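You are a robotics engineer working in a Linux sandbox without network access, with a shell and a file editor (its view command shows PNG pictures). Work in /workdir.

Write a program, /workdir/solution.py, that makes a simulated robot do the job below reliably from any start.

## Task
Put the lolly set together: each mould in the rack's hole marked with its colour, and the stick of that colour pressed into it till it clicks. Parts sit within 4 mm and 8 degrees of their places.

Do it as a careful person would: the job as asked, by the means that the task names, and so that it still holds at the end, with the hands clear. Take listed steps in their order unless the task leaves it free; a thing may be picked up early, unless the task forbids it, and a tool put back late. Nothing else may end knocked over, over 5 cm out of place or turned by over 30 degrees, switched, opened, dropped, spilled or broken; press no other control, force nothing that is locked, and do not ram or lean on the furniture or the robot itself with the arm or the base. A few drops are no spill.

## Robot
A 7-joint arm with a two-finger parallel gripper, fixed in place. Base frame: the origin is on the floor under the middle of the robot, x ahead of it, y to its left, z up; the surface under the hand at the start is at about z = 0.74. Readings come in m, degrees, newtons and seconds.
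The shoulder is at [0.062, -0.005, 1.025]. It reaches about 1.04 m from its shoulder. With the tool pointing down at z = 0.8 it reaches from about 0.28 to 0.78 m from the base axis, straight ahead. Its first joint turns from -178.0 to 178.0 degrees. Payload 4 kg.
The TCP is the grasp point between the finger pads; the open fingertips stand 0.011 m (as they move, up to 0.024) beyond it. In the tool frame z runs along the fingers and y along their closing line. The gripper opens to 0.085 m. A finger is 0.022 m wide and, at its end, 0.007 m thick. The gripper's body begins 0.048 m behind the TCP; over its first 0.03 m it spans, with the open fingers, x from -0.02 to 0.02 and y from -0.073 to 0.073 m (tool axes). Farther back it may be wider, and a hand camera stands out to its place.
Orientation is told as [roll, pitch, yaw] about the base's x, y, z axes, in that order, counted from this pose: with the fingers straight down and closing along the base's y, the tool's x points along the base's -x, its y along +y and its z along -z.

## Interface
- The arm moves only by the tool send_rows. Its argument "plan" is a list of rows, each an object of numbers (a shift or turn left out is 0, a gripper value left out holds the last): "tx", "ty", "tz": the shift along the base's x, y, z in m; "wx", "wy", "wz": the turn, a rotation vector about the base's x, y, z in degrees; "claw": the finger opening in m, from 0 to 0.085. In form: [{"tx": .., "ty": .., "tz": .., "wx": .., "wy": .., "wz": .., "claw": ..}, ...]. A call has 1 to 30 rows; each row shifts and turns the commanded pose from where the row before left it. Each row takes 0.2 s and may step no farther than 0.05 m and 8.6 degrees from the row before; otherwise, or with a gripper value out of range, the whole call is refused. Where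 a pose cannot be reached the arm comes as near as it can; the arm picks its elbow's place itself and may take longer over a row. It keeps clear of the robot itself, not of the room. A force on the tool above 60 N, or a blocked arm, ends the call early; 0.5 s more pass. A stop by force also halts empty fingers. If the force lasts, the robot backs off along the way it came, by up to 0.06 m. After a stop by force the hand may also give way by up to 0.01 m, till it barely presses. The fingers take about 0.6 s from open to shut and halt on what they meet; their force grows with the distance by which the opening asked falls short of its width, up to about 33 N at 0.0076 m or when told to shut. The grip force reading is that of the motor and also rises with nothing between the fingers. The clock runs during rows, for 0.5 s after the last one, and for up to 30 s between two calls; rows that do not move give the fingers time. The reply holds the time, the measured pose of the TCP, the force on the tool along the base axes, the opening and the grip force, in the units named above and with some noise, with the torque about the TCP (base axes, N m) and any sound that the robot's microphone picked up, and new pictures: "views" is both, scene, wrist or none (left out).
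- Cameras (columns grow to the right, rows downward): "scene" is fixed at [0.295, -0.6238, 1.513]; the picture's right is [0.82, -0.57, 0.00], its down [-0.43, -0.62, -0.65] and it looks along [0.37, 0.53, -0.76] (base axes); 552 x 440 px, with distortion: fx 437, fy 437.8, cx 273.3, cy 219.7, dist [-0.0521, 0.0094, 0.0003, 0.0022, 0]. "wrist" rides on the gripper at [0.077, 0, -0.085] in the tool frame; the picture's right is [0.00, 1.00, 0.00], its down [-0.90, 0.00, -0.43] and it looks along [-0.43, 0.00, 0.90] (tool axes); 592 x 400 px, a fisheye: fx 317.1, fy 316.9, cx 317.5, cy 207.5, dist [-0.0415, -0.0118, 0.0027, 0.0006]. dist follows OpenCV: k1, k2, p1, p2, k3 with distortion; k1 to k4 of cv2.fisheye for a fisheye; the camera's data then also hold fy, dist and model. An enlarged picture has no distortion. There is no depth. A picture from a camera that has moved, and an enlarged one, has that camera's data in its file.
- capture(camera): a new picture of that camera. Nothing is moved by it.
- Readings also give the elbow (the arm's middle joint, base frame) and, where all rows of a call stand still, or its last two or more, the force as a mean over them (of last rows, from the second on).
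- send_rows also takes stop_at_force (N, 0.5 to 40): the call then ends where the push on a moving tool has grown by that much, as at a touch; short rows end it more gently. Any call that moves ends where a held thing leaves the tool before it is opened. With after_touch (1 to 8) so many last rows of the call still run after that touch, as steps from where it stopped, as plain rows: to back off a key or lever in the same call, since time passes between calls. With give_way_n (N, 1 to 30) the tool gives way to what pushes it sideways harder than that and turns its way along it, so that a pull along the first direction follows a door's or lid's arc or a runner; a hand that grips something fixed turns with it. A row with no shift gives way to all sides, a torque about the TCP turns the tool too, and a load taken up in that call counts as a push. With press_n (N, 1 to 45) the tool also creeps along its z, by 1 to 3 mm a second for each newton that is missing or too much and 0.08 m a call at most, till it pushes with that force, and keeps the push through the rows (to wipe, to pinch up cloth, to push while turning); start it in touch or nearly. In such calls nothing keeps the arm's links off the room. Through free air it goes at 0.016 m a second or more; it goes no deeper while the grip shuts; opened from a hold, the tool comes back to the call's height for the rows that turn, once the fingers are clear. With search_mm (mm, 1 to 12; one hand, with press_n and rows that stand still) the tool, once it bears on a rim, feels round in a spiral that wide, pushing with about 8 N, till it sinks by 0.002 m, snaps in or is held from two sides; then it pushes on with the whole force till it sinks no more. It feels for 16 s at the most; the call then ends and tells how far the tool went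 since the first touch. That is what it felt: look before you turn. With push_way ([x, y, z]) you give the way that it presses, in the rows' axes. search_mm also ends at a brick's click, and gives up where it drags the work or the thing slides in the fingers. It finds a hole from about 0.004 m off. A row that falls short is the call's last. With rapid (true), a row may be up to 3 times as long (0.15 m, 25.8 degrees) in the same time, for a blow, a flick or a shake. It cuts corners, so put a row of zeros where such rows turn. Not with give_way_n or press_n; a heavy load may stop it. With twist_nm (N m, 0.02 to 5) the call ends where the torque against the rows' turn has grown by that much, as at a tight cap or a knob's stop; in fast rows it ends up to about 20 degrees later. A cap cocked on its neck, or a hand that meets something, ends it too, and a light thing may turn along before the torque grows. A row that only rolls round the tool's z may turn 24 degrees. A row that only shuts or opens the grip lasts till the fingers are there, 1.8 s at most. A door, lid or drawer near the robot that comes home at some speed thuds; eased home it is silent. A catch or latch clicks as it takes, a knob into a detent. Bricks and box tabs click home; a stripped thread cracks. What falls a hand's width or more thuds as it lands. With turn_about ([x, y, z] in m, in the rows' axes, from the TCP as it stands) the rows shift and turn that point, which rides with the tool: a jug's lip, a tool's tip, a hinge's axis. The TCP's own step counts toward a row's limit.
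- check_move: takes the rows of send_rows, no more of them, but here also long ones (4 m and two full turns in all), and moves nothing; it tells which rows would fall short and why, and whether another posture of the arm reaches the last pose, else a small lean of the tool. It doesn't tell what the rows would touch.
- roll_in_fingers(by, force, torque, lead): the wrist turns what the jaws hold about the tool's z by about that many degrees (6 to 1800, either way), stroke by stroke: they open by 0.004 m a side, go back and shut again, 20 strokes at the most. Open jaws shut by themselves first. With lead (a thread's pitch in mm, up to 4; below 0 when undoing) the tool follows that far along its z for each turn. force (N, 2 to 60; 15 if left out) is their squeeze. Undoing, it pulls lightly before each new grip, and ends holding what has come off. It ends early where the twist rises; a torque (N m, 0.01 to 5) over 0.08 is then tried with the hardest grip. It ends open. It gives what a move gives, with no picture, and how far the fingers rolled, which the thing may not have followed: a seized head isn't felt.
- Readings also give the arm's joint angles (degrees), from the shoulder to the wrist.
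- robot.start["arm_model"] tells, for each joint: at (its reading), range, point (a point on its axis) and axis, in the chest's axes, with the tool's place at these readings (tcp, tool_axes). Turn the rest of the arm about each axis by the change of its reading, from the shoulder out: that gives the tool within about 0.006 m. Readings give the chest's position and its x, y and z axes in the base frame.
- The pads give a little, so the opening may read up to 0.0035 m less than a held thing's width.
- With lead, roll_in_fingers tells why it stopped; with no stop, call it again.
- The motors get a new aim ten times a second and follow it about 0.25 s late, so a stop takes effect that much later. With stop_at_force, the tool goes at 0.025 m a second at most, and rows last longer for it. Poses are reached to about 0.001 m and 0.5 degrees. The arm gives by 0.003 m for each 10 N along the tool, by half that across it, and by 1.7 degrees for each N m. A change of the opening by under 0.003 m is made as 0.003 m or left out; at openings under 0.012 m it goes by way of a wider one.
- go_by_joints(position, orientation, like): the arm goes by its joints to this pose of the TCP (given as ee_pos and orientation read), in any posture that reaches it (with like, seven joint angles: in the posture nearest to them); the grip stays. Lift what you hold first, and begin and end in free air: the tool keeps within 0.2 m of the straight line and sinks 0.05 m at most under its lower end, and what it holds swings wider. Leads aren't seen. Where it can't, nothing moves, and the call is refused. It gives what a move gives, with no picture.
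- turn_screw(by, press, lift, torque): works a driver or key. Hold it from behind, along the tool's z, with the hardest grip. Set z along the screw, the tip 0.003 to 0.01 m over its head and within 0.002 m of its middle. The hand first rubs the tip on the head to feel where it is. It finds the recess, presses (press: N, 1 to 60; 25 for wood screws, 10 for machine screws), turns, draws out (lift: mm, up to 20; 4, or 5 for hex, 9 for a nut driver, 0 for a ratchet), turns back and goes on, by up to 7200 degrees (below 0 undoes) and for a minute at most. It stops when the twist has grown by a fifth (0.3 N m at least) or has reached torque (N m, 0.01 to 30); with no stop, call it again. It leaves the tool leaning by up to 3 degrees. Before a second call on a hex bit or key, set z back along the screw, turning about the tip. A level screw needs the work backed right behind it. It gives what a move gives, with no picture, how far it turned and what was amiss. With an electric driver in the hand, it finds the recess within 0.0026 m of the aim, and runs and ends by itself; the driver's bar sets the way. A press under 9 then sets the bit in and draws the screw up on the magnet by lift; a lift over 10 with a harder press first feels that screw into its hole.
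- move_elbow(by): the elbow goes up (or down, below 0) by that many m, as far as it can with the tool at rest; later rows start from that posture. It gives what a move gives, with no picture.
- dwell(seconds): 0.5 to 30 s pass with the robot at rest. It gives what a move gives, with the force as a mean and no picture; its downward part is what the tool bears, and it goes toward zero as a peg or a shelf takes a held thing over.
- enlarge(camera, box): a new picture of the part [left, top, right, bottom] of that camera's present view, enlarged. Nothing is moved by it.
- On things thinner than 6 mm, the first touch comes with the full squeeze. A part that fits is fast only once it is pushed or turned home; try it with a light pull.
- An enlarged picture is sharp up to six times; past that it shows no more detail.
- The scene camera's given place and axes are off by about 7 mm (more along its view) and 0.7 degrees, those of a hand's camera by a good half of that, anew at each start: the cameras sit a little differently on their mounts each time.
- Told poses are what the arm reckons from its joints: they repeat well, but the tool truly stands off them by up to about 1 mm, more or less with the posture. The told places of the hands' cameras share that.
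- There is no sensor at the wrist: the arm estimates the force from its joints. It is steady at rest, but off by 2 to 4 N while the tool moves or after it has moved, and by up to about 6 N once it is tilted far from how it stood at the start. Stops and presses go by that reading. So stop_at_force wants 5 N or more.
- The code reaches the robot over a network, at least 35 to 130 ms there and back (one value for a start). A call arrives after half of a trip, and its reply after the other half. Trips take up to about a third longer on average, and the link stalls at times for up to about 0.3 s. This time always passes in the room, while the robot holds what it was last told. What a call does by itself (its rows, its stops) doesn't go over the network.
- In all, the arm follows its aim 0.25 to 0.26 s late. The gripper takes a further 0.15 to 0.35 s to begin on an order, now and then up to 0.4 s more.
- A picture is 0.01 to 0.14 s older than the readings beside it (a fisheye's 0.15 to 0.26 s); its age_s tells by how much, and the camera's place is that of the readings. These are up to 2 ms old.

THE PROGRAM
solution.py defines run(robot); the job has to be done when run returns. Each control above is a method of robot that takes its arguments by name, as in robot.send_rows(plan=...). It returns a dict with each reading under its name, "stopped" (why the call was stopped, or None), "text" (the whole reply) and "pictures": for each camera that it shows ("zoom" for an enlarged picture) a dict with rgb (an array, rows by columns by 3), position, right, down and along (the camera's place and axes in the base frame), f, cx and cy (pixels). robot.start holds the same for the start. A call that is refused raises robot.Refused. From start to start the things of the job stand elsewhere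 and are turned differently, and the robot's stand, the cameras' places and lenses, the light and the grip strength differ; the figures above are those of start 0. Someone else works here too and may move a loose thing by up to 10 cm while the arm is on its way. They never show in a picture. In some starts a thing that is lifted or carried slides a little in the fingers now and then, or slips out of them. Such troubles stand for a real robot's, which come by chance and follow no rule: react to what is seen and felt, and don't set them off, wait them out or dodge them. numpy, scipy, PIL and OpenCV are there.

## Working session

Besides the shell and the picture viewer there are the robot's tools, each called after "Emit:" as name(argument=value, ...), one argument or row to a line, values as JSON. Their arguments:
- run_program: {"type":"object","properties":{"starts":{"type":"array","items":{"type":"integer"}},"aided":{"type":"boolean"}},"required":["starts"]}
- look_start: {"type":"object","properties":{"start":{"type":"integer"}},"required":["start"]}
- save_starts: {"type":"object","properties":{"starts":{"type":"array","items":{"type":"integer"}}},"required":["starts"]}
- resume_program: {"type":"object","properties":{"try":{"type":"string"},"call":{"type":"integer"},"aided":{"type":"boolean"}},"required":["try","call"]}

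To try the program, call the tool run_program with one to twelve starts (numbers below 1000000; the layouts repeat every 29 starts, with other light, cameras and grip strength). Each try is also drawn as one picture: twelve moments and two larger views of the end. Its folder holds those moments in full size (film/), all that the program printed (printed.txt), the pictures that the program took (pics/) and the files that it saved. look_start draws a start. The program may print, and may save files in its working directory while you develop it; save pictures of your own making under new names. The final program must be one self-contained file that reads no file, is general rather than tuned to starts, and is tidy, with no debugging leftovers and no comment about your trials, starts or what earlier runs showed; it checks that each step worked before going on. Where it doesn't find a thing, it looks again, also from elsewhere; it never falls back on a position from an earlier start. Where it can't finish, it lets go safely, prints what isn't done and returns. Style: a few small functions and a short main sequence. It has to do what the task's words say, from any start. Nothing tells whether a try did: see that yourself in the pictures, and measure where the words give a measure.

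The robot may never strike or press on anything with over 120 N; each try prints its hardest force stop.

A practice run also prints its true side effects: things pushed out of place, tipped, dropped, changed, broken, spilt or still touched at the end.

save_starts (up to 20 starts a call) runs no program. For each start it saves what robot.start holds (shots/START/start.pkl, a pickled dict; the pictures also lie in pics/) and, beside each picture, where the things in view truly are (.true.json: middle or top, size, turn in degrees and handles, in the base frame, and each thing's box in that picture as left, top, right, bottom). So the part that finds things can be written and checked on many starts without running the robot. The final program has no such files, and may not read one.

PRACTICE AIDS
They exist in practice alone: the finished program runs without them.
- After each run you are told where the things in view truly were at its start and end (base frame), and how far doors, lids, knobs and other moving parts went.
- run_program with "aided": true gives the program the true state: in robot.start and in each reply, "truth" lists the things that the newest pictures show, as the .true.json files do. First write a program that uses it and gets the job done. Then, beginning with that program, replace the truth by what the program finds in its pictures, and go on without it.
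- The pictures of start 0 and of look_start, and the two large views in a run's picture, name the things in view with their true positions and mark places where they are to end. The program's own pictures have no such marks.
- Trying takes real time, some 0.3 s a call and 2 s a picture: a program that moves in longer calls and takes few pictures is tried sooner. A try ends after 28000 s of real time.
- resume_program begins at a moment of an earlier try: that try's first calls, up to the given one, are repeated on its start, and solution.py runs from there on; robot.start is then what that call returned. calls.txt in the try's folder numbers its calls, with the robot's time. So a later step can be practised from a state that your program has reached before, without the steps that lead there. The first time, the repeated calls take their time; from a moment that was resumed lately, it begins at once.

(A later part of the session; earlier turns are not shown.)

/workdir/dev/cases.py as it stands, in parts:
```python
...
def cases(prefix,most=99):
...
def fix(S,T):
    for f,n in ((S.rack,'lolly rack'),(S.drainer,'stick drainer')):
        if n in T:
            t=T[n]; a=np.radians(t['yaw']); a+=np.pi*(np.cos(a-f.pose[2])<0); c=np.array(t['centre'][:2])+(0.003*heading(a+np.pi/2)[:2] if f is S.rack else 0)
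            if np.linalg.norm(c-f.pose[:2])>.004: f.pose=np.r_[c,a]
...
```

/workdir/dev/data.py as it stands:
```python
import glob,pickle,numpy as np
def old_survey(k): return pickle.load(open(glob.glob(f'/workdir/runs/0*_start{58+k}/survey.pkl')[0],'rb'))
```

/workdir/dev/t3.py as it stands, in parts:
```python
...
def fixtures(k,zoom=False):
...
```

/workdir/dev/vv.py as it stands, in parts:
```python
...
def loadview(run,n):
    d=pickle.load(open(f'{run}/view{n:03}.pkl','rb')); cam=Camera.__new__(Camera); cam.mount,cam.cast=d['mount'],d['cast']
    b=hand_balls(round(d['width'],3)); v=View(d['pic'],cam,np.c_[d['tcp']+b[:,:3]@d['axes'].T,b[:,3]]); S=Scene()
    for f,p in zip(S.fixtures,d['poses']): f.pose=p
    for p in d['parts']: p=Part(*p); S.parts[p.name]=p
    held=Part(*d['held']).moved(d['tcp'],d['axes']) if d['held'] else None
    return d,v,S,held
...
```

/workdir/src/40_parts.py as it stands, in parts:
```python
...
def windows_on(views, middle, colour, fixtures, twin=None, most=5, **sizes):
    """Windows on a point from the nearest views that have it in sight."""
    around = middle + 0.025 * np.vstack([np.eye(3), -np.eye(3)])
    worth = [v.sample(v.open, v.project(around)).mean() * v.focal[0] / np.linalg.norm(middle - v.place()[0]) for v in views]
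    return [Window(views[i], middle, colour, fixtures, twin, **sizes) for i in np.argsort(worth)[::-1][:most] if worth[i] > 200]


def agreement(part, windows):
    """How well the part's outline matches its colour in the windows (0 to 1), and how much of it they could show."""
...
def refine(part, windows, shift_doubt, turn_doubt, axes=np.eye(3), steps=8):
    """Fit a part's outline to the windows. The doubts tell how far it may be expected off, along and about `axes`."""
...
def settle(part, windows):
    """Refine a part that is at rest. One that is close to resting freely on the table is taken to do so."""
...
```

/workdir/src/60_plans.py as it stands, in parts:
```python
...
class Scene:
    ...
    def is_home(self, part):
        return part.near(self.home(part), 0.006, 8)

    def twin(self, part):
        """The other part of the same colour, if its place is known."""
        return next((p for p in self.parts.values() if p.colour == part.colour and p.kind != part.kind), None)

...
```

```bash
cd /workdir && cat src/80*.py src/90*.py; cat dev/cases.py dev/inhand.py dev/ev.sh dev/t5.py dev/map.py
```

```text
def table_bearing(picture):
    """The direction in which the coloured things lie, by the scene camera."""
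    view = View(picture, Camera(picture))
    spots = view.on_level(np.argwhere(sum(view.masks.values()) > 0.5)[:, ::-1], 0.78) - SHOULDER
    spots = spots[np.abs(np.hypot(spots[:, 0], spots[:, 1]) - 0.6) < 0.3]
    return np.median(np.arctan2(spots[:, 1], spots[:, 0])) if len(spots) else 0.0


def fan(arm, bearing, offsets, reach, lean, distance, floor=0.9):
    """Views of the table at some distance from the shoulder, in directions so many degrees off a bearing."""
    order = 1 if np.arctan2(*(arm.tcp - SHOULDER)[1::-1]) < bearing else -1
    targets = [(SHOULDER + reach * heading(bearing + order * np.radians(d))) * [1, 1, 0] + 0.77 * UP for d in offsets]
    return [view for target in targets for view in arm.look(target, lean, distance, floor=floor)]


def locate(fixture, views, finder, least, turn=False):
    """Confirm a fixture's pose, or else find it anew. Tells whether at least that share of its edges was met."""
    old, mount = fixture.pose, views[0].camera.mount
    for anew in (False, True):
        fixture.pose = finder(fixture, views)[0] if anew else old
        if fixture.pose is not None:
            share = fit_fixtures([fixture], views, turn=turn)[0]
            log("locate", anew, fixture.pose, share)  #D
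            if share > least:
                return True
            views[0].camera.mount = mount
    fixture.pose = old
    return False


def survey_fixtures(arm, scene):
    """Look over the table, and find the rack, the leaflet and the drainer. Gives the views."""
    first = scene.bounds is None
    bearing = table_bearing(arm.robot.start["pictures"]["scene"]) if first else np.arctan2(*(scene.rack.pose - SHOULDER)[1::-1])
    high = 1.03 if first else 0.9
    views = fan(arm, bearing, (-33, 0, 33), 0.52, 12, 0.46, high)
    if first:
        shares = fit_fingers(views, arm.tcp, arm.axes)
        log("fingers", shares, arm.camera.mount)  #D
    if not locate(scene.rack, views, find_by_marks, 0.4, turn=first):
        views += fan(arm, bearing, (-70, -35, 0, 35, 70), 0.62, 25, 0.46, high)
        if not locate(scene.rack, views, find_by_marks, 0.3, turn=first):
            raise Setback("the rack is not to be seen")
    out = scene.rack.pose[:2] - SHOULDER[:2]
    bearing, reach = np.arctan2(out[1], out[0]), np.linalg.norm(out)
    for offsets in ([0], [-25, 25]) if scene.leaflet.pose is None else ():
        views += fan(arm, bearing, offsets, reach + 0.16, 33, 0.52, high)
        if locate(scene.leaflet, views, find_by_marks, 0.25):
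            break
    for lean in (-6, 20):
        views += fan(arm, bearing, (-30, 0, 30), reach - 0.02, lean, 0.36)
        if locate(scene.drainer, views, partial(find_by_edges, middle=scene.rack.pose[:2] - 0.1 * unit(out)), 0.45):
            break
    shares = fit_fixtures([f for f in scene.fixtures if f.pose is not None], views, turn=first)
    log("fixtures", shares, [f.pose for f in scene.fixtures], arm.camera.mount)  #D
    return views


def find_colour(colour, kinds, expected, views, fixtures):
    """The parts of one colour: where they are expected, if the views bear that out, or else wherever they are."""
    found = []
    for part in expected:
        windows = windows_on(views, part.centre, colour, fixtures, next((p for p in expected if p is not part), None))
        if windows and (seen := settle(part, windows)).match > 0.75 and seen.shown > 0.5:
            found.append(seen)
    missing = [kind for kind in kinds if kind not in [p.kind for p in found]]
    return found + (find_parts(colour, views, fixtures, missing, *found) if missing else [])


def more_views(arm, scene, unsure):
    """Batches of views: of the parts that were poorly seen, under the drainer, and all over the table."""
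    bearing = np.arctan2(*(scene.rack.pose - SHOULDER)[1::-1])
    for turn in (0, 70, -70):
        yield [view for part in unsure() for view in arm.look(part.centre, 35, 0.27, turn, SAFE_HEIGHT + 0.03)]
    if scene.drainer.pose is not None:
        yield [view for hole in scene.drainer.world(scene.drainer.holes[1::2]) for view in arm.look(hole - 0.04 * UP, 45, 0.27, 0, SAFE_HEIGHT + 0.03)]
    for offsets, reach, lean in (((-50, 0, 50), 0.3, -15), ((-35, 0, 35), 0.75, 20), ((-100, -65, 65, 100), 0.5, 12)):
        yield fan(arm, bearing, offsets, reach, lean, 0.42)


def survey(arm, scene):
    """Find everything afresh."""
    seated = {name for name, part in scene.parts.items() if scene.is_home(part)}
    views = survey_fixtures(arm, scene)
    expected = [scene.home(part) if name in seated else part for name, part in scene.parts.items()]
    wanted = {(colour, kind) for colour in COLOURS for kind in PROFILES}
    wanted -= {(arm.grip.part.colour, arm.grip.part.kind)} if arm.grip else set()
    found = {}

    def unsure():
        return [part for part in found.values() if part.match < 0.75 or part.shown < 0.8]

    for batch in chain([views], more_views(arm, scene, unsure)):
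        views = views if batch is views else views + batch
        for colour in sorted({c for c, _ in wanted - set(found)} | {p.colour for p in unsure()}) if batch else ():
            kinds = [kind for kind in PROFILES if (colour, kind) in wanted]
            for part in find_colour(colour, kinds, [p for p in expected if p.colour == colour], views, scene.fixtures):
                log("found", part.name, part.centre, part.axis, (part.match, part.shown))  #D
                found[colour, part.kind] = part
        scene.parts = {part.name: part for part in found.values() if part.match > 0.45}
        scene.mark_bounds()
        if len(found) == len(wanted) and not unsure():
            break
    scene.clutter = [Clutter(views, scene.solids())] if not scene.clutter else scene.clutter
Move = namedtuple("Move", "cost grip stance goal")


def check_surroundings(arm, scene, view):
    """A Setback if the view shows colour near the hand where no part is known to be."""
    origin, parts = view.place()[0], [*scene.parts.values(), *filter(None, [arm.held()])]
    for colour in COLOURS:
        pixels = np.argwhere(view.masks[colour] * view.open > 0.6)[::4, ::-1]
        if len(pixels):
            rays, spots = view.rays(pixels), view.on_level(pixels, 0.775)
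            stray = np.linalg.norm((spots - arm.tcp)[:, :2], axis=1) < 0.2
            for patch in (p for f in scene.fixtures for p in f.patches(colour)):
                stray &= np.isinf(Box(patch.middle, patch.half + 0.005, patch.axes).hit(origin, rays))
            for part in (p for p in parts if p.colour == colour):
                depths = np.linalg.norm(part.centre - origin) + np.arange(-0.05, 0.051, 0.004)
                stray &= part.distance(origin + depths[:, None, None] * rays).min(0) > 0.008
            area = 4 * np.sum((np.linalg.norm(spots[stray] - origin, axis=1) / view.focal[0]) ** 2)
            if area > 0.00002: log("stray", colour, area * 1e6)  #D
            if area > 0.0003 * scene.doubt:
                scene.doubt *= 1.5
                raise Setback(f"a {colour} part is not where it was")


def check_fixtures(scene, view):
    """Refit the rack and the drainer where the view shows enough of them; a Setback if one of them has gone."""
    for fixture in (f for f in (scene.rack, scene.drainer) if f.pose is not None):
        old, points = fixture.pose, fixture.world(fixture.edges[:, :3])
        shown = view.sample(view.open, view.project(points)) * (np.linalg.norm(points - view.place()[0], axis=1) < 0.4)
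        if shown.mean() > 0.3:
            share = fit_fixtures([fixture], [view], (0.004, 0.001))[0]
            log("fixture", "rack" if fixture is scene.rack else "drainer", (shown.mean(), share), (fixture.pose - old) * [1000, 1000, 57])  #D
            if share < 0.4:
                fixture.pose = old
            if share < 0.2 / scene.doubt:
                scene.doubt *= 1.5
                raise Setback("the rack or the drainer is not where it was")


def sight(arm, scene, part, view):
    """Update a part's pose from a view; a Setback if the view should show it and does not."""
    twin = arm.held() if arm.grip else scene.twin(part)
    windows = windows_on([view], part.centre, part.colour, scene.fixtures, twin)
    seen = settle(part, windows)
    log("sight", part.name, (seen.centre - part.centre) * 1000, seen.centre, seen.axis, (seen.match, seen.shown))  #D
    if seen.shown < 0.2:
        return part
    if seen.match < 0.75:
        seen = max([seen] + find_parts(part.colour, [view], scene.fixtures, [part.kind], twin), key=lambda p: p.match * (p.shown > 0.2))
        log("searched", seen.centre, seen.axis, (seen.match, seen.shown))  #D
    if seen.match < 0.65:
        raise Setback(f"the {part.name} is not where it was")
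    scene.parts[part.name] = seen
    return seen


def sight_in_hand(arm, scene, view):
    """Update how the held part lies in the fingers, where it may have slid and swung."""
    part = arm.held()
    windows = windows_on([view], part.centre, part.colour, scene.fixtures, scene.twin(part))
    pads, best = arm.tcp + 0.015 * arm.axes[:, 2], (0, part)
    for swing in np.radians([0, -20, 20, -45, 45]) if windows else ():
        turn = spin(swing * arm.axes[:, 1])
        seen = refine(part.moved(pads - turn @ pads, turn), windows, [0.005, 0.0007, 0.005], [2, 12, 2], arm.axes)
        match, shown = agreement(seen, windows)
        best = max(best, (match - 0.1 * abs(swing), seen), key=lambda pair: pair[0])
        if best[0] > 0.8:
            break
    old = arm.grip.part  #D
    arm.grip = arm.grip._replace(part=best[1].moved(-arm.tcp @ arm.axes, arm.axes.T))
    log("inhand", old.centre * 1000, arm.grip.part.centre * 1000, old.axis, arm.grip.part.axis, (best[0], agreement(best[1], windows)[1]), "world", best[1].centre, best[1].axis)  #D


def reach_for(arm, scene, grip, hold, part):
    """Bring the open fingers round a part, looking on the way. Gives the stance, or None if the part has shifted."""
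    arm.claw(grip.opening)
    arm.travel(hold.joints[0])
    planned = part
    for closer in (False, True):
        if closer and arm.glide([*hold.empty[1:2], hold.tcp + 0.04 * unit(hold.empty[1] - hold.tcp)][:1 + (np.linalg.norm(hold.empty[1] - hold.tcp) > 0.05)], hold.axes):
            raise Setback(f"the hand was stopped on its way to the {part.name}")
        view = arm.view()
        check_fixtures(scene, view)
        seen = sight(arm, scene, part, view)
        check_surroundings(arm, scene, view)
        if not seen.near(planned, 0.007, 10):
            arm.glide(hold.empty[1:]) if closer else None
            return None
        hold, part = follow(hold, part, seen), seen
    arm.glide([hold.tcp], hold.axes, 0.005, stop_at_force=10)
    if np.linalg.norm(arm.tcp - hold.tcp) > 0.003:
        arm.glide(hold.empty[1:])
        raise Setback(f"the fingers met something at the {part.name}")
    return hold


def take(arm, scene, move):
    """Grip a part and lift it. A stick that stands loose in its mould is pressed home first."""
    part = scene.parts[move.goal.name]
    hold = reach_for(arm, scene, move.grip, move.stance, part)
    if hold is None:
        return
    arm.claw(0.0)
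    if not 0.5 * move.grip.width < arm.width < move.grip.width + 0.005:
        let_go(arm, move.grip, hold)
        raise Setback(f"the fingers did not get the {part.name}")
    arm.grip = move.grip._replace(part=part.at(move.grip.part.centre, move.grip.part.axis))
    del scene.parts[part.name]
    if part.kind == "stick" and part.near(scene.home(part), 0.012, 15) and can_fit(scene, part) and press_home(arm, scene):
        scene.parts[part.name] = scene.home(part)
        let_go(arm, move.grip, hold)
    elif arm.glide(hold.loaded[1:], hold.axes, 0.005, stop_at_force=15):
        arm.glide([hold.tcp], step=0.005, stop_at_force=8)
        let_go(arm, move.grip, hold)
        raise Setback(f"the {part.name} did not come free")


def let_go(arm, grip, hold):
    arm.grip = None
    arm.claw(grip.opening)
    arm.glide(hold.empty[1:] + arm.tcp - hold.tcp)


def press_home(arm, scene):
    """Press the held stick down into its mould. Tells whether it clicked."""
    clicks = arm.clicks
    for force in (30, 40):
        arm.send([{"tz": 0.0}] * 10, press_n=force, push_way=[0, 0, -1], search_mm=4)
        if arm.clicks > clicks:
            scene.clicked.add(arm.grip.part.colour)
            return True
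    return False


def can_fit(scene, part):
    """Whether a part's place is ready for it."""
    twin = scene.twin(part)
    return scene.is_free(scene.home(part)) and (part.kind == "mould" or bool(twin and scene.is_home(twin)))


def hover(arm, put):
    """Go to a little above and beside the top of the way down, from where the place is in sight."""
    for rise, aside in ((0.035, 0.06), (0.035, -0.06), (0.035, 0), (0, 0)):
        cost, joints = easiest_posture([put.loaded[-1] + rise * UP + aside * put.axes[:, 1], *put.loaded[::-1]], put.axes, put.joints[0])
        if cost < put.cost + 1 and np.abs(joints[1] - put.joints[0]).max() < 25:
            return arm.travel(joints[0])
    return arm.travel(put.joints[0])


def put_down(arm, scene, fit):
    """Bring the held part to its place if `fit` and if the grip allows, or else put it down for a new grip."""
    part = arm.held()
    goal = scene.home(part)
    put = fit and can_fit(scene, part) and stance(scene, arm.grip, goal, arm.joints, True)
    if not (fit := bool(put)):
        options = [(cost + s.cost, s, bed) for cost, bed in beds(scene, part, arm.joints) if (s := stance(scene, arm.grip, bed, arm.joints, True))]
        if not options:
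            raise Setback(f"there is no room to put the {part.name} down")
        _, put, goal = min(options, key=lambda option: option[0])
    log("PUT", part.name, fit, goal.centre, goal.axis, put.cost, put.axes[:, 2])  #D
    hover(arm, put)
    view = arm.view()
    sight_in_hand(arm, scene, view)
    check_fixtures(scene, view)
    if fit:
        goal = scene.home(part)
        if part.kind == "stick":
            mould = sight(arm, scene, scene.twin(part), view)
            if not scene.is_home(mould):
                raise Setback(f"the {mould.name} is not in its place")
            goal = goal.at([*(mould.centre - 0.039 * mould.axis)[:2], goal.centre[2]], -UP)
    check_surroundings(arm, scene, view)
    arriving = arm.grip.part.moved(put.tcp, put.axes)
    if not arriving.near(goal, 0.01, 10):
        return False
    put = follow(put, arriving, goal)
    lower(arm, scene, put, goal, fit)
    return True


def lower(arm, scene, put, goal, fit):
    """Lower the held part to its goal by touch, press a stick home, let go and look at the result."""
    clicks, grip = arm.clicks, arm.grip
    arm.glide([put.loaded[-1] + max(arm.tcp[2] - put.loaded[-1, 2], 0) * UP], put.axes)
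    arm.glide([*put.loaded[:0:-1], put.tcp + 0.008 * UP], put.axes, 0.005, stop_at_force=8) \
        or arm.glide([put.tcp - 0.004 * UP], put.axes, 0.0015, stop_at_force=7)
    short = np.linalg.norm(arm.tcp - put.tcp)
    log("lowered", (arm.tcp - put.tcp) * 1000)  #D
    if short > (0.006 if fit and goal.kind == "mould" else 0.014):
        arm.glide(put.loaded[1:])
        raise Setback(f"the {goal.name} met something on its way down")
    if fit and goal.kind == "stick":
        if arm.clicks > clicks:
            scene.clicked.add(goal.colour)
        else:
            press_home(arm, scene)
    scene.parts[goal.name] = goal
    let_go(arm, grip, put)
    sight(arm, scene, goal, arm.view())


def left_to_do(scene):
    names = [f"{colour} {kind}" for kind in PROFILES for colour in COLOURS]
    done = [name for name, part in scene.parts.items() if scene.is_home(part) and (part.kind == "mould" or part.colour in scene.clicked)]
    return [name for name in names if name not in done]


def next_move(arm, scene, tries):
    """The next part to take and how: moulds before sticks, and straight to its place where that is easy."""
    parts = [scene.parts[name] for name in left_to_do(scene) if name in scene.parts and tries[name] < 8]
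    parts = sorted((p for p in parts if p.colour not in scene.clicked), key=lambda p: np.linalg.norm(p.centre - arm.tcp) + 0.1 * tries[p.name])
    for group in ([p for p in parts if p.kind == "mould" or in_the_way(scene, p)], [p for p in parts if p.kind == "stick" and can_fit(scene, p)]):
        best = None
        for fit, easy, enough in ((True, 6, 9), (False, 11, np.inf)):
            for part in (p for p in group if can_fit(scene, p) or not fit):
                move = plan_move(scene, holds(scene, part, fit, arm.joints), [(0, scene.home(part))] if fit else beds(scene, part, arm.joints))
                if move:
                    move = Move(move[0] + (0 if fit else tries[part.name]), *move[1:]), fit
                    best = move if best is None or move[0].cost < best[0].cost else best
                    if move[0].cost < easy:
                        return move
            if best and best[0].cost < enough:
                return best
    return None


def in_the_way(scene, part):
    return any(part.distance(np.vstack(scene.home(p).rings(12))).min() < 0.002 for p in scene.parts.values() if p.colour != part.colour)


def run(robot):
    scene = Scene()
    arm = Arm(robot, scene)
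    tries, known, fresh, fit, puts = Counter(), False, False, False, 0
    for _ in range(120):
        try:
            if not known:
                arm.rise()
                if not arm.grip:
                    arm.claw(OPEN)
                survey(arm, scene)
                known = fresh = True
            if arm.grip:
                puts += 1
                put_down(arm, scene, fit and puts < 4)
            elif plan := next_move(arm, scene, tries):
                (move, fit), fresh, puts = plan, False, 0
                tries[move.goal.name] += 1
                log("TAKE", move.goal.name, fit, move.cost, move.grip.part.centre, move.grip.part.axis, move.grip.width, move.grip.opening, move.stance.axes[:, 2], len(move.stance.loaded))  #D
                take(arm, scene, move)
            elif fresh:
                break
            else:
                known = False
        except Setback as setback:
            log("SETBACK", setback)  #D
            print(f"Looking again, as {setback}.")
            known = False
    print("Not done: " + ", ".join(left_to_do(scene)) if left_to_do(scene) else "The lolly set is put together.")
"""collect (kind of case, run, view, prior part, truth)"""
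from vv import *
import re
def cases(prefix,most=99):
    out=[]
    for run in sorted(glob.glob('runs/'+prefix+'*')):
        n=0; prev=None; best={}
        for l in open(run+'/log.txt'):
            if l.startswith('  view'): n=int(l.split()[1])
            if n>most: break
            x=[float(v) for v in re.findall(r'-?\d+\.?\d*',l)]
            if l.startswith(('sight','inhand')):
                d=pickle.load(open(f'{run}/view{n:03}.pkl','rb')); T={t['name']:t for t in d['truth'] or []}
                name=' '.join(l.split()[1:3]) if l[0]=='s' else ' '.join(d['held'][:2]); t=T.get(name.replace(' ',' lolly '))
                if t: out.append((l[0],run,n,name,t,T))
    return out
def fix(S,T):
    for f,n in ((S.rack,'lolly rack'),(S.drainer,'stick drainer')):
        if n in T:
            t=T[n]; a=np.radians(t['yaw']); a+=np.pi*(np.cos(a-f.pose[2])<0); c=np.array(t['centre'][:2])+(0.003*heading(a+np.pi/2)[:2] if f is S.rack else 0)
            if np.linalg.norm(c-f.pose[:2])>.004: f.pose=np.r_[c,a]
if __name__=='__main__':
    from win import show
    ims=[]
    for arg in sys.argv[1:]:
        r,n,c=arg.split(':'); d,v,S,held=loadview(glob.glob(f'runs/{r}*')[0],int(n)); p=S.parts[c.replace('_',' ')]
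        W=windows_on([v],p.centre,p.colour,S.fixtures,S.twin(p)); q=settle(p,W); ims.append(show(W,[p,q],v))
    mont(ims,len(ims),'dev/a.png')
"""in-hand estimate vs truth"""
from vv import *
import re
for run in sorted(glob.glob('runs/'+sys.argv[1]+'*')):
    n=0
    for l in open(run+'/log.txt'):
        if l.startswith('  view'): n=int(l.split()[1])
        if l.startswith('inhand'):
            x=np.array([float(v) for v in re.findall(r'-?\d+\.?\d*',l)]); 
            try: d=pickle.load(open(f'{run}/view{n:03}.pkl','rb'))
            except FileNotFoundError: continue
            T={t['name']:t for t in d['truth'] or []}; t=T.get(f"{d['held'][0]} lolly {d['held'][1]}")
            if t is None or (len(sys.argv)>2 and d['held'][1]!=sys.argv[2]): continue
            c=(np.array(t['centre'])-d['tcp'])@d['axes']*1e3; nom=d['axes']@x[6:9]; tl=lambda a:np.degrees(np.arccos(np.clip(-a[2],-1,1)))
            print(run[-3:],n,d['held'][0][:3],d['held'][1][0],'b%4.0f'%np.degrees(np.arctan2(x[6],x[8])),'true-nom',(c-x[:3]).round(0),'%3.0f'%(t['tilt']-tl(nom)),'true-est',(c-x[3:6]).round(0),'%3.0f'%(t['tilt']-tl(x[17:20])),x[12:14])
#!/bin/bash
# ev.sh RUNDIR : main events
grep -nE "^(TAKE|PUT|SETBACK|lowered|searched)" runs/$1*/log.txt | cut -c1-${2:-170} | awk '{k=$0; sub(/^[0-9]+:/,"",k); if(k==p){c++} else {if(c)print "   x"c; c=0; print}; p=k} END{if(c)print "   x"c}'
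from load import *
def scene_of(k):
    poses,P,T=pickle.load(open(f'/workdir/dev/layouts/{k}.pkl','rb')); S=Scene()
    for f,p in zip(S.fixtures,poses): f.pose=p
    for c,kind,ce,ax in P:
        p=Part(c,kind,ce,ax); t=T.get(p.name.replace(' ',' lolly '))
        if t: p.centre=np.array(t['centre'])
        S.parts[p.name]=p
    S.mark_bounds(); return S
def desc(g): return f"b{np.degrees(np.arctan2(g.part.axis[0],g.part.axis[2])):.0f}w{g.width*1e3:.0f}"+('t' if g.opening-g.width<.02 else '')
def one(k):
    S=scene_of(k); q=np.array([0,15,0,85,0,80,0.]); out=[]; t0=time.time()
    for kind in ('mould','stick'):
        todo=[p.name for p in S.parts.values() if p.kind==kind]
        for it in range(12):
            if not todo: break
            best=None
            for n in todo:
                p=S.parts[n]; m=plan_move(S,holds(S,p,True,q),[(0,S.home(p))])
                if m and (best is None or m[0]<best[0]): best=m
                if m and m[0]<6: break
            tag=''
            if best is None or best[0]>9:
                for n in todo:
                    p=S.parts[n]; m=plan_move(S,holds(S,p,False,q),beds(S,p,q))
                    if m and (best is None or m[0]<best[0]): best=m; tag='RE-'
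                    if m and m[0]<11: break
            if best is None: out.append(f'STUCK {todo}'); break
            c,g,take,goal=best; r1=route(S,q,take.joints[0],g.opening); del S.parts[goal.name]
            put=stance(S,g,goal,take.joints[-1],True); r2=route(S,take.joints[-1],put.joints[0],g.width,g.part); q=put.joints[-1]; S.parts[goal.name]=goal
            if not tag: todo.remove(goal.name)
            if kind=='stick' or c>4 or r1 is None or r2 is None: out.append(f"{tag}{goal.name[:2]}{kind[0]} {desc(g)} {c:.1f}"+('S' if len(take.loaded)>2 else '')+(' NOROUTE1' if r1 is None else '')+(' NOROUTE2' if r2 is None else ''))
    return f'{k} {time.time()-t0:.0f}s '+'; '.join(out)
if __name__=='__main__':
    from multiprocessing import Pool
    for l in Pool(2).imap(one,[int(a) for a in sys.argv[1:]] or range(29)): print(l,flush=True)
from t5 import *
def draw_map(S,label='',sc=700,x0=0.15,y1=0.62,W=760,H=560):
    im=np.full((H,W,3),235,np.uint8); f=lambda p:np.round(np.stack([(y1-p[...,1])*sc*0.85,H-(p[...,0]-x0)*sc*0.85],-1)).astype(np.int32)
    for b in [b for F in S.fixtures for b in F.boxes()]+S.clutter:
        c=np.array([b.middle+b.axes@(b.half*s) for s in product((-1,1),repeat=3)]); cv2.polylines(im,[cv2.convexHull(f(c))],True,(60,60,60),1)
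    col=dict(yellow=(0,200,220),green=(0,160,0),orange=(0,110,255),pink=(180,130,255),purple=(160,0,130))
    for p in S.parts.values():
        for r in p.rings(): cv2.fillConvexPoly(im,cv2.convexHull(f(r)),col[p.colour])
    cv2.putText(im,label,(5,20),0,.7,(0,0,0),2); return im
if __name__=='__main__':
    mont([draw_map(scene_of(int(k)),k) for k in sys.argv[1:]],min(3,len(sys.argv)-1),'dev/a.png')
```

View /workdir/start0/pics/000_scene.png

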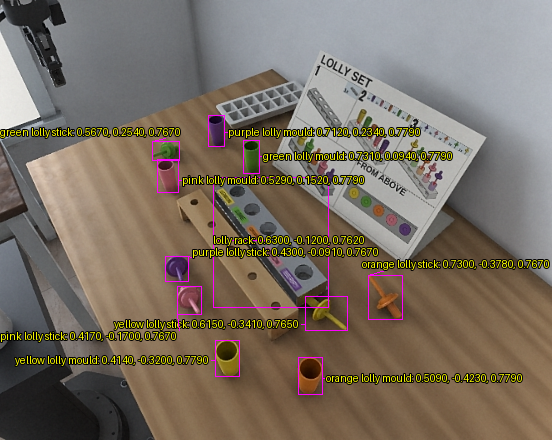

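```bash
cd /workdir && cat dev/vv.py dev/win.py dev/load.py; dev/ev.sh 014_start116 | head -60; ls runs | tail -8; du -sh runs; df -h . | tail -1
```

```text
"""vv.py RUNDIR n n n ... : montage of kept views with overlays"""
from load import *
def loadview(run,n):
    d=pickle.load(open(f'{run}/view{n:03}.pkl','rb')); cam=Camera.__new__(Camera); cam.mount,cam.cast=d['mount'],d['cast']
    b=hand_balls(round(d['width'],3)); v=View(d['pic'],cam,np.c_[d['tcp']+b[:,:3]@d['axes'].T,b[:,3]]); S=Scene()
    for f,p in zip(S.fixtures,d['poses']): f.pose=p
    for p in d['parts']: p=Part(*p); S.parts[p.name]=p
    held=Part(*d['held']).moved(d['tcp'],d['axes']) if d['held'] else None
    return d,v,S,held
if __name__=='__main__':
    run=glob.glob('runs/'+sys.argv[1]+'*')[0]; ims=[]
    for n in map(int,sys.argv[2:]):
        d,v,S,held=loadview(run,n); im=v.picture['rgb'][...,::-1].copy()
        cs,_=cv2.findContours((v.open>0).astype(np.uint8),cv2.RETR_LIST,cv2.CHAIN_APPROX_NONE); cv2.drawContours(im,cs,-1,(255,128,0),1)
        P=[f.world(f.edges[:,:3]) for f in S.fixtures if f.pose is not None]
        for u in v.project(np.vstack(P)) if P else []: cv2.circle(im,(int(round(u[0])),int(round(u[1]))),0,(0,0,255),-1)
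        for p in list(S.parts.values())+([held] if held else []):
            for r in p.rings(): cv2.polylines(im,[cv2.convexHull(np.round(v.project(r)).astype(np.int32))],True,(255,255,255),1)
        cv2.putText(im,str(n),(3,15),0,.5,(0,255,255)); ims.append(im)
    mont(ims,min(3,len(ims)),'dev/a.png')
"""win.py RUN n n.. : in-hand window, nominal (red) and fit (green)"""
from vv import *
def show(W,parts,view):
    w=W[0]; steps=np.arange(-w.half,w.half+1)*w.cell; mid=w.origin+w.range*w.axes[:,2]
    grid=mid+np.stack(np.meshgrid(steps,steps),-1)@w.axes[:,:2].T; rgb=view.sample(view.rgb,view.project(grid))[...,::-1]
    m=np.dstack([w.seen*255*w.weight+(1-w.weight)*x for x in (160,60,60)]); out=[]
    for im in (rgb,m):
        im=cv2.resize(np.clip(im,0,255).astype(np.uint8),None,fx=3,fy=3,interpolation=cv2.INTER_LINEAR)
        for p,c in zip(parts,((0,0,255),(0,255,0))):
            cs,_=cv2.findContours((cv2.resize(w.draw(p),None,fx=3,fy=3)>.5).astype(np.uint8),cv2.RETR_LIST,cv2.CHAIN_APPROX_NONE); cv2.drawContours(im,cs,-1,c,1)
        out.append(im)
    return np.vstack(out)
class A: pass
def fake(d,S):
    a=A(); a.tcp,a.axes,a.width=d['tcp'],d['axes'],d['width']; a.grip=Grip(Part(*d['held']),0,0,0) if d['held'] else None; a.held=lambda:a.grip and a.grip.part.moved(a.tcp,a.axes); return a
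if __name__=='__main__':
    ims=[]
    for arg in sys.argv[1:]:
        r,n=arg.split(':'); d,v,S,held=loadview(glob.glob(f'runs/{r}*')[0],int(n)); a=fake(d,S); sight_in_hand(a,S,v)
        W=windows_on([v],held.centre,held.colour,S.fixtures,S.twin(held)); ims.append(show(W,[held,a.held()],v)); print(agreement(held,W),agreement(a.held(),W))
    mont(ims,len(ims),'dev/a.png')
import sys,glob,time; sys.path.insert(0,'/workdir/dev')
from data import *; from mont import mont
for f in sorted(glob.glob('/workdir/src/*.py')): exec(compile(open(f).read(),f,'exec'))
np.set_printoptions(precision=2,suppress=True,linewidth=200)
def reading_pose(r): return np.array(r['ee_pos']), Rotation.from_euler('xyz',r['orientation'],degrees=True).as_matrix()@np.diag([-1.,1,-1])
def survey_views(d,zoom=False):
    cam=Camera(d['start']['pictures']['wrist']); V=[]
    for v in d['views']:
        p,R=reading_pose(v['reading']); b=hand_balls(0.085); b=np.c_[p+b[:,:3]@R.T,b[:,3]]
        V.append(View(v['pic'],cam,b))
        if zoom and 'zoom' in v: V.append(View(v['zoom'],cam,b))
    return cam,V
56:TAKE pink mould True 0.8050119061918375 [0.     0.     0.0378] [0. 0. 1.] 0.0385 0.0625 [ 0.  0. -1.] 2
77:PUT pink mould True [ 0.6309 -0.1856  0.785 ] [-0. -0. -1.] 0.2764476726597629 [ 0.  0. -1.]
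92:lowered [ 1.6077 -0.337   4.0587]
101:TAKE yellow mould True 0.8845217048028908 [0.0062 0.     0.0371] [0.2079 0.     0.9781] 0.0385 0.0625 [-0.2079 -0.     -0.9781] 2
120:PUT yellow mould True [0.6374 0.0124 0.785 ] [-0. -0. -1.] 0.35739751895464905 [-0.0217 -0.2068 -0.9781]
135:lowered [-0.3206  0.5486  0.8938]
144:TAKE green mould True 0.8459886456972632 [-0.0062  0.      0.0371] [-0.2079  0.      0.9781] 0.0385 0.0625 [ 0.104   0.1801 -0.9781] 2
163:PUT green mould True [ 0.6353 -0.054   0.785 ] [-0. -0. -1.] 0.29835437630808115 [ 0.104   0.1801 -0.9781]
178:lowered [0.6624 0.9683 4.0695]
187:TAKE purple mould True 0.9446628982979166 [-0.0062  0.      0.0371] [-0.2079  0.      0.9781] 0.0385 0.0625 [ 0.104   0.1801 -0.9781] 2
206:PUT purple mould True [ 0.6282 -0.2518  0.785 ] [-0. -0. -1.] 0.353917492978461 [ 0.1391  0.1545 -0.9781]
221:lowered [1.2493 0.6189 3.7928]
230:TAKE orange mould True 0.7455299146927343 [0.     0.     0.0378] [0. 0. 1.] 0.0385 0.0625 [ 0.  0. -1.] 2
249:PUT orange mould True [ 0.6328 -0.1196  0.785 ] [-0. -0. -1.] 0.25855128207664513 [ 0.  0. -1.]
264:lowered [0.2125 0.7263 1.3552]
273:TAKE purple stick False 5.633456077299377 [0.0163 0.     0.0251] [-0.9063  0.     -0.4226] 0.008 0.032 [-0.1825  0.0476 -0.982 ] 2
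297:PUT purple stick False [ 0.44   -0.04    0.7673] [ 0.1417 -0.8953  0.4224] 0.3624876565844258 [-0.      0.0002 -1.    ]
312:lowered [ 0.9799 -0.3418 -1.1026]
321:TAKE purple stick True 3.7862791541297174 [-0.0277  0.      0.0306] [-0.9397  0.      0.342 ] 0.016 0.04 [ 0.1282 -0.6952 -0.7073] 2
350:PUT purple stick True [ 0.6284 -0.2516  0.8136] [-0. -0. -1.] 1.6874804442726448 [ 0.8585  0.3822 -0.342 ]
371:lowered [0.4996 0.0957 0.8622]
382:TAKE pink stick True 7.9484400874756025 [-0.0362  0.      0.0292] [-0.9781  0.      0.2079] 0.016 0.027 [-0.0438 -0.6    -0.7988] 2
413:PUT pink stick False [ 0.4    -0.16    0.7673] [0.5851 0.6923 0.4224] 1.8262973835025276 [ 0.3883  0.4595 -0.7988]
425:SETBACK the rack or the drainer is not where it was
485:SETBACK the arm stopped on its way: it found no way there; nothing moved
   x103
011_start0
012_start0
013_start0
014_start116
014_start119
014_start122
014_start136
015_start122
1.6G	runs
/dev/vda        252G  3.0G   79G   4% /
```

```bash
cd /workdir && awk 'NR>=60 && NR<=135' runs/014_start122/log.txt | cut -c1-230
```

```text
   > 63.7 [0.2403 0.5916 1.0354] [-0.1, 5.9, -106.9] F [1.5, -0.6, -0.4] w 0.0619 0.1 [72. 40. -2. 50.  1. 84. -0.] 
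  go [63. 55. -0. 50.  0. 75.  9.]
   > 65.2 [0.3524 0.5787 0.8763] [-0.2, 0.2, -107.7] F [0.0, 0.7, 1.0] w 0.0619 0.1 [62. 55. -2. 50.  1. 75.  8.] 
  rows 1 {'views': 'wrist'}
   > 65.9 [0.3519 0.5788 0.8771] [-0.1, 0.2, -107.7] F [0.0, 1.1, -0.6] w 0.0619 0.1 [62. 55. -2. 50.  2. 75.  8.] 
  view 8 cpu 49
fixture rack [0.73 0.84] [ 0.4454 -1.2408  0.0074]
sight green mould [ 0.1957 -0.6222  0.    ] [0.3522 0.5782 0.779 ] [-0. -0. -1.] [0.96 0.97]
  rows 2 {}
   > 67.2 [0.3527 0.5784 0.857 ] [0.2, -0.2, -108.2] F [0.6, -0.4, 0.4] w 0.0623 0.1 [62. 56. -2. 51.  2. 73.  8.] 
  rows 1 {'views': 'wrist'}
   > 68.0 [0.3525 0.578  0.8563] [0.2, -0.2, -108.2] F [0.3, 0.6, 0.8] w 0.0619 0.1 [62. 56. -2. 51.  2. 73.  8.] 
  view 9 cpu 49
fixture rack [0.68 0.87] [ 0.2137 -0.1493 -0.0217]
sight green mould [0.1116 0.028  0.    ] [0.3523 0.5782 0.779 ] [-0. -0. -1.] [0.95 0.95]
  rows 8 {'stop_at_force': 10}
   > 70.5 [0.3524 0.5775 0.8171] [0.2, -0.2, -108.2] F [0.1, 1.2, 0.5] w 0.0619 0.1 [62. 58. -2. 54.  2. 68.  8.] 
  rows 1 {}
   > 72.2 [0.3525 0.5775 0.8173] [-0.2, -0.1, -108.2] F [1.3, 0.3, 0.4] w 0.0388 27.8 [62. 58. -2. 54.  2. 68.  8.] 
  rows 20 {'stop_at_force': 15}
   > 76.9 [0.3522 0.5785 0.9171] [0.1, -0.1, -107.9] F [1.3, 0.1, -2.0] w 0.0388 27.7 [62. 54. -2. 46.  2. 81.  8.] 
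PUT green mould True [0.5075 0.5056 0.785 ] [-0. -0. -1.] 0.30656980332139483 [ 0.  0. -1.]
  go [54. 57. -0. 32.  0. 91.  6.]
   > 78.4 [0.456  0.535  0.9514] [-0.2, 0.0, -120.1] F [-0.6, 0.6, -0.8] w 0.0388 27.7 [53. 57. -0. 32.  0. 91.  6.] 
  rows 1 {'views': 'wrist'}
   > 79.2 [0.4556 0.5353 0.9513] [-0.2, 0.0, -120.0] F [-0.5, 0.6, -0.8] w 0.0388 27.6 [53. 57. -0. 33.  0. 91.  6.] 
  view 10 cpu 50
inhand [ 0.      0.     37.7537] [ 3.2612  0.2164 35.2423] [0. 0. 1.] [-0.0479  0.0015  0.9989] [0.96 0.9 ] world [0.4573 0.5381 0.9161] [-0.0257 -0.0405 -0.9989]
fixture rack [0.97 0.89] [-0.935   0.3992 -0.0296]
fixture drainer [0.34 0.65] [ 0.252  -2.0798  0.0211]
  rows 3 {}
   > 80.6 [0.503  0.5024 0.9512] [0.1, 2.6, -119.8] F [-0.1, 0.2, -0.8] w 0.0388 27.7 [48. 54. -1. 38.  0. 86. 12.] 
  rows 26 {'stop_at_force': 8}
   > 86.4 [0.5044 0.5022 0.8288] [0.2, 3.3, -120.3] F [1.1, 3.3, 1.8] w 0.0388 27.6 [48. 58. -1. 52.  1. 66. 11.] 
  rows 9 {'stop_at_force': 7}
   > 89.0 [0.5051 0.5031 0.8242] [-0.2, 2.8, -120.1] F [2.1, 2.9, 0.2] w 0.0388 28.0 [48. 59. -1. 51.  0. 67. 12.] stopped in row 9: the force on the tool changed by as much as was asked; the commanded pose now lies on the row's l
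lowered [1.111  1.3164 4.154 ]
  rows 1 {}
   > 90.2 [0.5045 0.5012 0.8237] [-0.2, 2.3, -120.1] F [1.2, 1.1, -0.3] w 0.0627 0.1 [48. 59. -1. 50.  0. 68. 12.] 
  rows 5 {}
   > 91.8 [0.5046 0.5014 0.8835] [-0.2, 2.3, -120.1] F [-0.1, 1.4, -0.8] w 0.0627 0.2 [48. 56. -2. 45.  1. 76. 11.] 
  rows 1 {'views': 'wrist'}
   > 92.6 [0.5046 0.5013 0.8833] [-0.2, 2.3, -120.1] F [-0.1, 1.3, -0.7] w 0.0627 0.2 [48. 56. -2. 45.  1. 76. 11.] 
  view 11 cpu 50
sight green mould [ 0.0722  1.0272 -0.1483] [0.5067 0.507  0.7849] [-0.0003 -0.0005 -1.    ] [0.97 0.56]
TAKE pink mould True 1.120000060675825 [0.0056 0.     0.0412] [0.2079 0.     0.9781] 0.0385 0.0625 [-0.1682 -0.1222 -0.9781] 2
  go [35. 37. -0. 88.  0. 67.  1.]
   > 98.9 [0.424  0.2576 0.8812] [0.0, -11.8, -144.2] F [1.8, 0.7, -1.0] w 0.0627 0.1 [36. 36.  1. 88. -0. 67.  1.] 
  rows 1 {'views': 'wrist'}
   > 99.7 [0.4241 0.258  0.8808] [0.1, -11.9, -144.2] F [2.1, 0.8, -0.9] w 0.0627 0.0 [36. 37.  1. 88. -0. 67.  1.] 
  view 12 cpu 54
fixture drainer [0.44 1.  ] [-0.6967  1.963  -0.0604]
sight pink mould [-0.0791 -0.3959  0.    ] [0.4111 0.2482 0.779 ] [-0. -0. -1.] [0.97 1.  ]
  rows 3 {}
   > 101.2 [0.4198 0.254  0.8589] [0.1, -12.0, -143.7] F [0.3, 0.1, 0.3] w 0.0627 0.1 [36. 38.  1. 90. -0. 64.  1.] 
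  rows 1 {'views': 'wrist'}
   > 102.0 [0.4201 0.2544 0.8592] [0.1, -12.0, -143.7] F [0.5, 0.6, 0.6] w 0.0627 0.0 [36. 38.  1. 90. -0. 64.  1.] 
  view 13 cpu 54
fixture drainer [0.32 1.  ] [ 0.0338 -0.0886  0.0021]
sight pink mould [0.3551 0.0966 0.    ] [0.4114 0.2483 0.779 ] [-0. -0. -1.] [0.97 1.  ]
  rows 8 {'stop_at_force': 10}
   > 104.4 [0.4141 0.2507 0.8209] [-0.2, -12.1, -143.9] F [1.6, -0.3, 1.1] w 0.0627 0.2 [35. 41.  0. 94. -0. 58.  1.] 
  rows 1 {}
   > 106.1 [0.4141 0.2508 0.821 ] [-0.2, -12.1, -143.9] F [1.7, -0.1, 0.9] w 0.0388 27.8 [35. 41.  0. 94. -0. 58.  1.] 
  rows 20 {'stop_at_force': 15}
   > 110.7 [0.4134 0.2507 0.9212] [-0.2, -12.1, -144.0] F [2.5, 0.2, -2.7] w 0.0388 27.6 [35. 32.  0. 87. -0. 72.  1.] 
PUT pink mould True [0.5902 0.4038 0.785 ] [-0. -0. -1.] 0.5004614280090494 [ 0.1391 -0.1545 -0.9781]
  go [39. 39.  0. 72.  6. 75. 44.]
   > 113.8 [0.4856 0.3056 0.9354] [-0.2, -8.6, -95.5] F [0.1, 0.1, 0.0] w 0.0388 27.6 [39. 39. -1. 72.  7. 75. 43.] 
  go [43. 45. -0. 57. 12. 79. 86.]
   > 116.7 [0.5432 0.3662 0.9548] [0.0, -11.8, -48.2] F [-1.3, -0.8, -1.6] w 0.0388 27.2 [43. 45. -0. 57. 12. 79. 86.] 
  rows 1 {'views': 'wrist'}
   > 117.5 [0.5432 0.3661 0.9551] [0.0, -11.8, -48.3] F [-1.1, -0.9, -1.7] w 0.0388 27.4 [43. 45. -0. 57. 12. 79. 86.] 
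  view 14 cpu 54
inhand [ 5.6136  0.     41.1637] [ 7.51   -0.2036 37.9131] [0.2079 0.     0.9781] [0.1577 0.0097 0.9874] [0.98 0.87] world [0.5433 0.3657 0.9165] [ 0.0389 -0.0291 -0.9988]
fixture rack [0.59 0.92] [ 0.8198 -0.9955  0.0292]
```

```bash
cd /workdir && cat > dev/t8.py <<'EOF'
"""single-view sight: prior vs fits vs truth"""
from cases import *
def one(c):
    k,run,n,name,t,T=c; d,v,S,held=loadview(run,n); fix(S,T)
    if name not in S.parts: return None
    p=S.parts[name]; tw=held or S.twin(p); tc=np.array(t['centre'])
    W=windows_on([v],p.centre,p.colour,S.fixtures[:2],tw)
    if not W: return None
    el=np.degrees(np.arcsin(-W[0].axes[2,2])); e=lambda q:np.linalg.norm((q.centre-tc)[:2])*1e3
    out=f"{run[-3:]} {n:3} {name[:3]}{name.split()[1][0]} {'H' if S.is_home(p) else ' '} el{el:3.0f} r{W[0].range*1e3:3.0f} prior {e(p):4.1f} m{agreement(p,W)[0]:.2f}"
    q=settle(p,W); out+=f" free {e(q):4.1f} m{q.match:.2f} s{q.shown:.2f}"
    for w in W: w.sharpness*=0.25
    q=refine(p,W,[.002,.002,.0005],[1,1,3]); out+=f" tight {e(q):4.1f} m{agreement(q,W)[0]:.2f}"
    return out if max(e(p),e(q))>2.5 or name.endswith('stick') else None
if __name__=='__main__':
    from multiprocessing import Pool
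    C=[c for c in cases('014',70) if c[0]=='s']; print(len(C))
    for l in Pool(2).imap(one,C):
        if l: print(l)
EOF
OMP_NUM_THREADS=1 timeout 550 python3 dev/t8.py
```

```text
121
116  28 purs   el 68 r189 prior  0.4 m0.96 free  0.4 m0.96 s1.00 tight  0.4 m0.96
116  29 purs   el 64 r156 prior  0.4 m0.96 free  0.4 m0.96 s1.00 tight  0.4 m0.96
116  31 purs   el 71 r184 prior  2.0 m0.79 free  0.2 m0.97 s1.00 tight  0.8 m0.92
116  32 purs   el 24 r249 prior  0.2 m0.96 free  0.4 m0.97 s1.00 tight  0.1 m0.96
116  33 purs   el 10 r181 prior  0.4 m0.96 free  1.5 m0.97 s1.00 tight  0.5 m0.97
116  35 purs H el 48 r258 prior  1.1 m0.85 free  2.2 m0.93 s0.25 tight  1.2 m0.87
116  36 pins   el 28 r249 prior  0.7 m0.95 free  1.4 m0.97 s1.00 tight  0.5 m0.96
116  37 pins   el 16 r186 prior  1.4 m0.97 free  1.4 m0.97 s0.96 tight  1.3 m0.97
119  28 pins   el 61 r198 prior  0.7 m0.89 free  0.9 m0.92 s0.69 tight  0.6 m0.91
119  29 pins   el 58 r158 prior  0.9 m0.89 free  0.8 m0.90 s0.60 tight  0.8 m0.89
119  31 pins   el 69 r193 prior  3.2 m0.68 free  0.7 m0.91 s0.98 tight  1.7 m0.82
119  32 pins   el 24 r253 prior  0.7 m0.96 free  0.8 m0.96 s1.00 tight  0.9 m0.96
119  33 pins   el 11 r184 prior  0.8 m0.97 free  1.2 m0.98 s0.98 tight  0.9 m0.98
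119  35 pins H el 49 r259 prior  0.8 m0.83 free  2.2 m0.90 s0.25 tight  0.9 m0.84
119  36 yels   el 66 r230 prior  1.4 m0.88 free  0.8 m0.88 s1.00 tight  1.2 m0.88
119  37 yels   el 71 r156 prior  0.8 m0.90 free  1.3 m0.91 s1.00 tight  0.9 m0.91
119  40 yels   el 66 r220 prior  4.5 m0.58 free  0.8 m0.87 s1.00 tight  2.3 m0.79
119  41 yels   el 66 r230 prior  0.8 m0.89 free  0.6 m0.89 s1.00 tight  0.6 m0.88
119  42 yels   el 71 r156 prior  0.6 m0.89 free  0.8 m0.90 s1.00 tight  0.7 m0.90
119  45 yels   el 64 r224 prior  4.1 m0.72 free  0.9 m0.87 s1.00 tight  2.7 m0.79
119  46 yels   el 66 r230 prior  0.9 m0.88 free  0.6 m0.88 s1.00 tight  0.8 m0.89
119  47 yels   el 71 r157 prior  0.6 m0.90 free  0.7 m0.91 s1.00 tight  0.6 m0.91
119  50 yels   el 66 r217 prior  4.1 m0.74 free  0.9 m0.87 s1.00 tight  2.7 m0.80
119  51 yels   el 66 r230 prior  0.9 m0.87 free  0.7 m0.87 s1.00 tight  0.7 m0.87
119  52 yels   el 71 r156 prior  0.7 m0.89 free  1.1 m0.90 s1.00 tight  0.8 m0.90
119  66 yels   el 66 r223 prior  5.1 m0.51 free  0.7 m0.88 s1.00 tight  2.9 m0.65
119  67 yels   el 66 r230 prior  0.7 m0.86 free  0.8 m0.87 s1.00 tight  0.7 m0.87
119  68 yels   el 71 r156 prior  0.8 m0.90 free  1.2 m0.92 s1.00 tight  0.8 m0.91
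122  15 pinm H el 60 r195 prior  3.0 m0.96 free  1.8 m0.97 s0.86 tight  2.7 m0.96
122  23 purm H el 58 r193 prior  2.9 m0.94 free  1.6 m0.95 s0.86 tight  2.6 m0.94
122  27 oram H el 61 r188 prior  3.6 m0.94 free  3.0 m0.97 s0.89 tight  3.2 m0.96
122  28 purs   el 29 r242 prior  0.5 m0.81 free  3.1 m0.88 s1.00 tight  1.2 m0.89
122  29 purs   el 18 r178 prior  3.1 m0.88 free  4.8 m0.86 s0.98 tight  2.9 m0.89
122  31 purs H el 46 r262 prior  1.0 m0.66 free  4.3 m0.94 s0.29 tight  1.5 m0.75
122  32 gres   el 49 r260 prior 20.3 m0.31 free 12.2 m0.53 s1.00 tight 18.3 m0.37
122  33 gres   el 64 r230 prior  1.6 m0.95 free  1.4 m0.96 s1.00 tight  1.5 m0.96
122  34 gres   el 67 r151 prior  1.4 m0.93 free  1.0 m0.95 s1.00 tight  1.1 m0.95
122  36 gres H el 13 r225 prior  0.7 m0.78 free  3.8 m0.91 s0.46 tight  0.8 m0.82
122  37 yels   el 38 r226 prior  0.8 m0.81 free  1.0 m0.87 s0.99 tight  0.1 m0.85
122  38 yels   el 32 r175 prior  1.0 m0.88 free  1.0 m0.90 s0.98 tight  0.8 m0.89
122  41 yels   el 47 r216 prior  6.0 m0.53 free  1.9 m0.83 s1.00 tight  3.8 m0.71
122  42 yels   el 29 r241 prior  1.9 m0.91 free  3.2 m0.95 s1.00 tight  1.8 m0.94
122  43 yels   el 18 r177 prior  3.2 m0.94 free  4.0 m0.96 s1.00 tight  3.3 m0.95
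136  28 oras   el 69 r207 prior  0.5 m0.96 free  0.2 m0.99 s0.98 tight  0.4 m0.97
136  29 oras   el 64 r187 prior  0.2 m0.98 free  0.4 m0.98 s0.99 tight  0.1 m0.98
136  31 oras H el 69 r205 prior  0.4 m0.65 free  0.9 m0.71 s0.10 tight  0.5 m0.66
136  32 gres   el 28 r246 prior  0.7 m0.95 free  0.9 m0.97 s1.00 tight  0.7 m0.96
136  33 gres   el 17 r183 prior  0.9 m0.97 free  1.2 m0.97 s1.00 tight  0.8 m0.97
136  35 gres H el 44 r268 prior  0.9 m0.90 free  0.7 m0.95 s0.24 tight  0.7 m0.91
136  36 pins   el 34 r210 prior  0.9 m0.79 free  5.4 m0.86 s1.00 tight  1.3 m0.83
136  37 pins   el 14 r180 prior  5.4 m0.81 free 11.3 m0.80 s0.98 tight  5.9 m0.82
136  38 pins   el 34 r209 prior 11.3 m0.66 free  4.6 m0.87 s1.00 tight  9.8 m0.70
136  39 pins   el 14 r181 prior  4.6 m0.79 free 11.5 m0.80 s0.99 tight  5.2 m0.81
```

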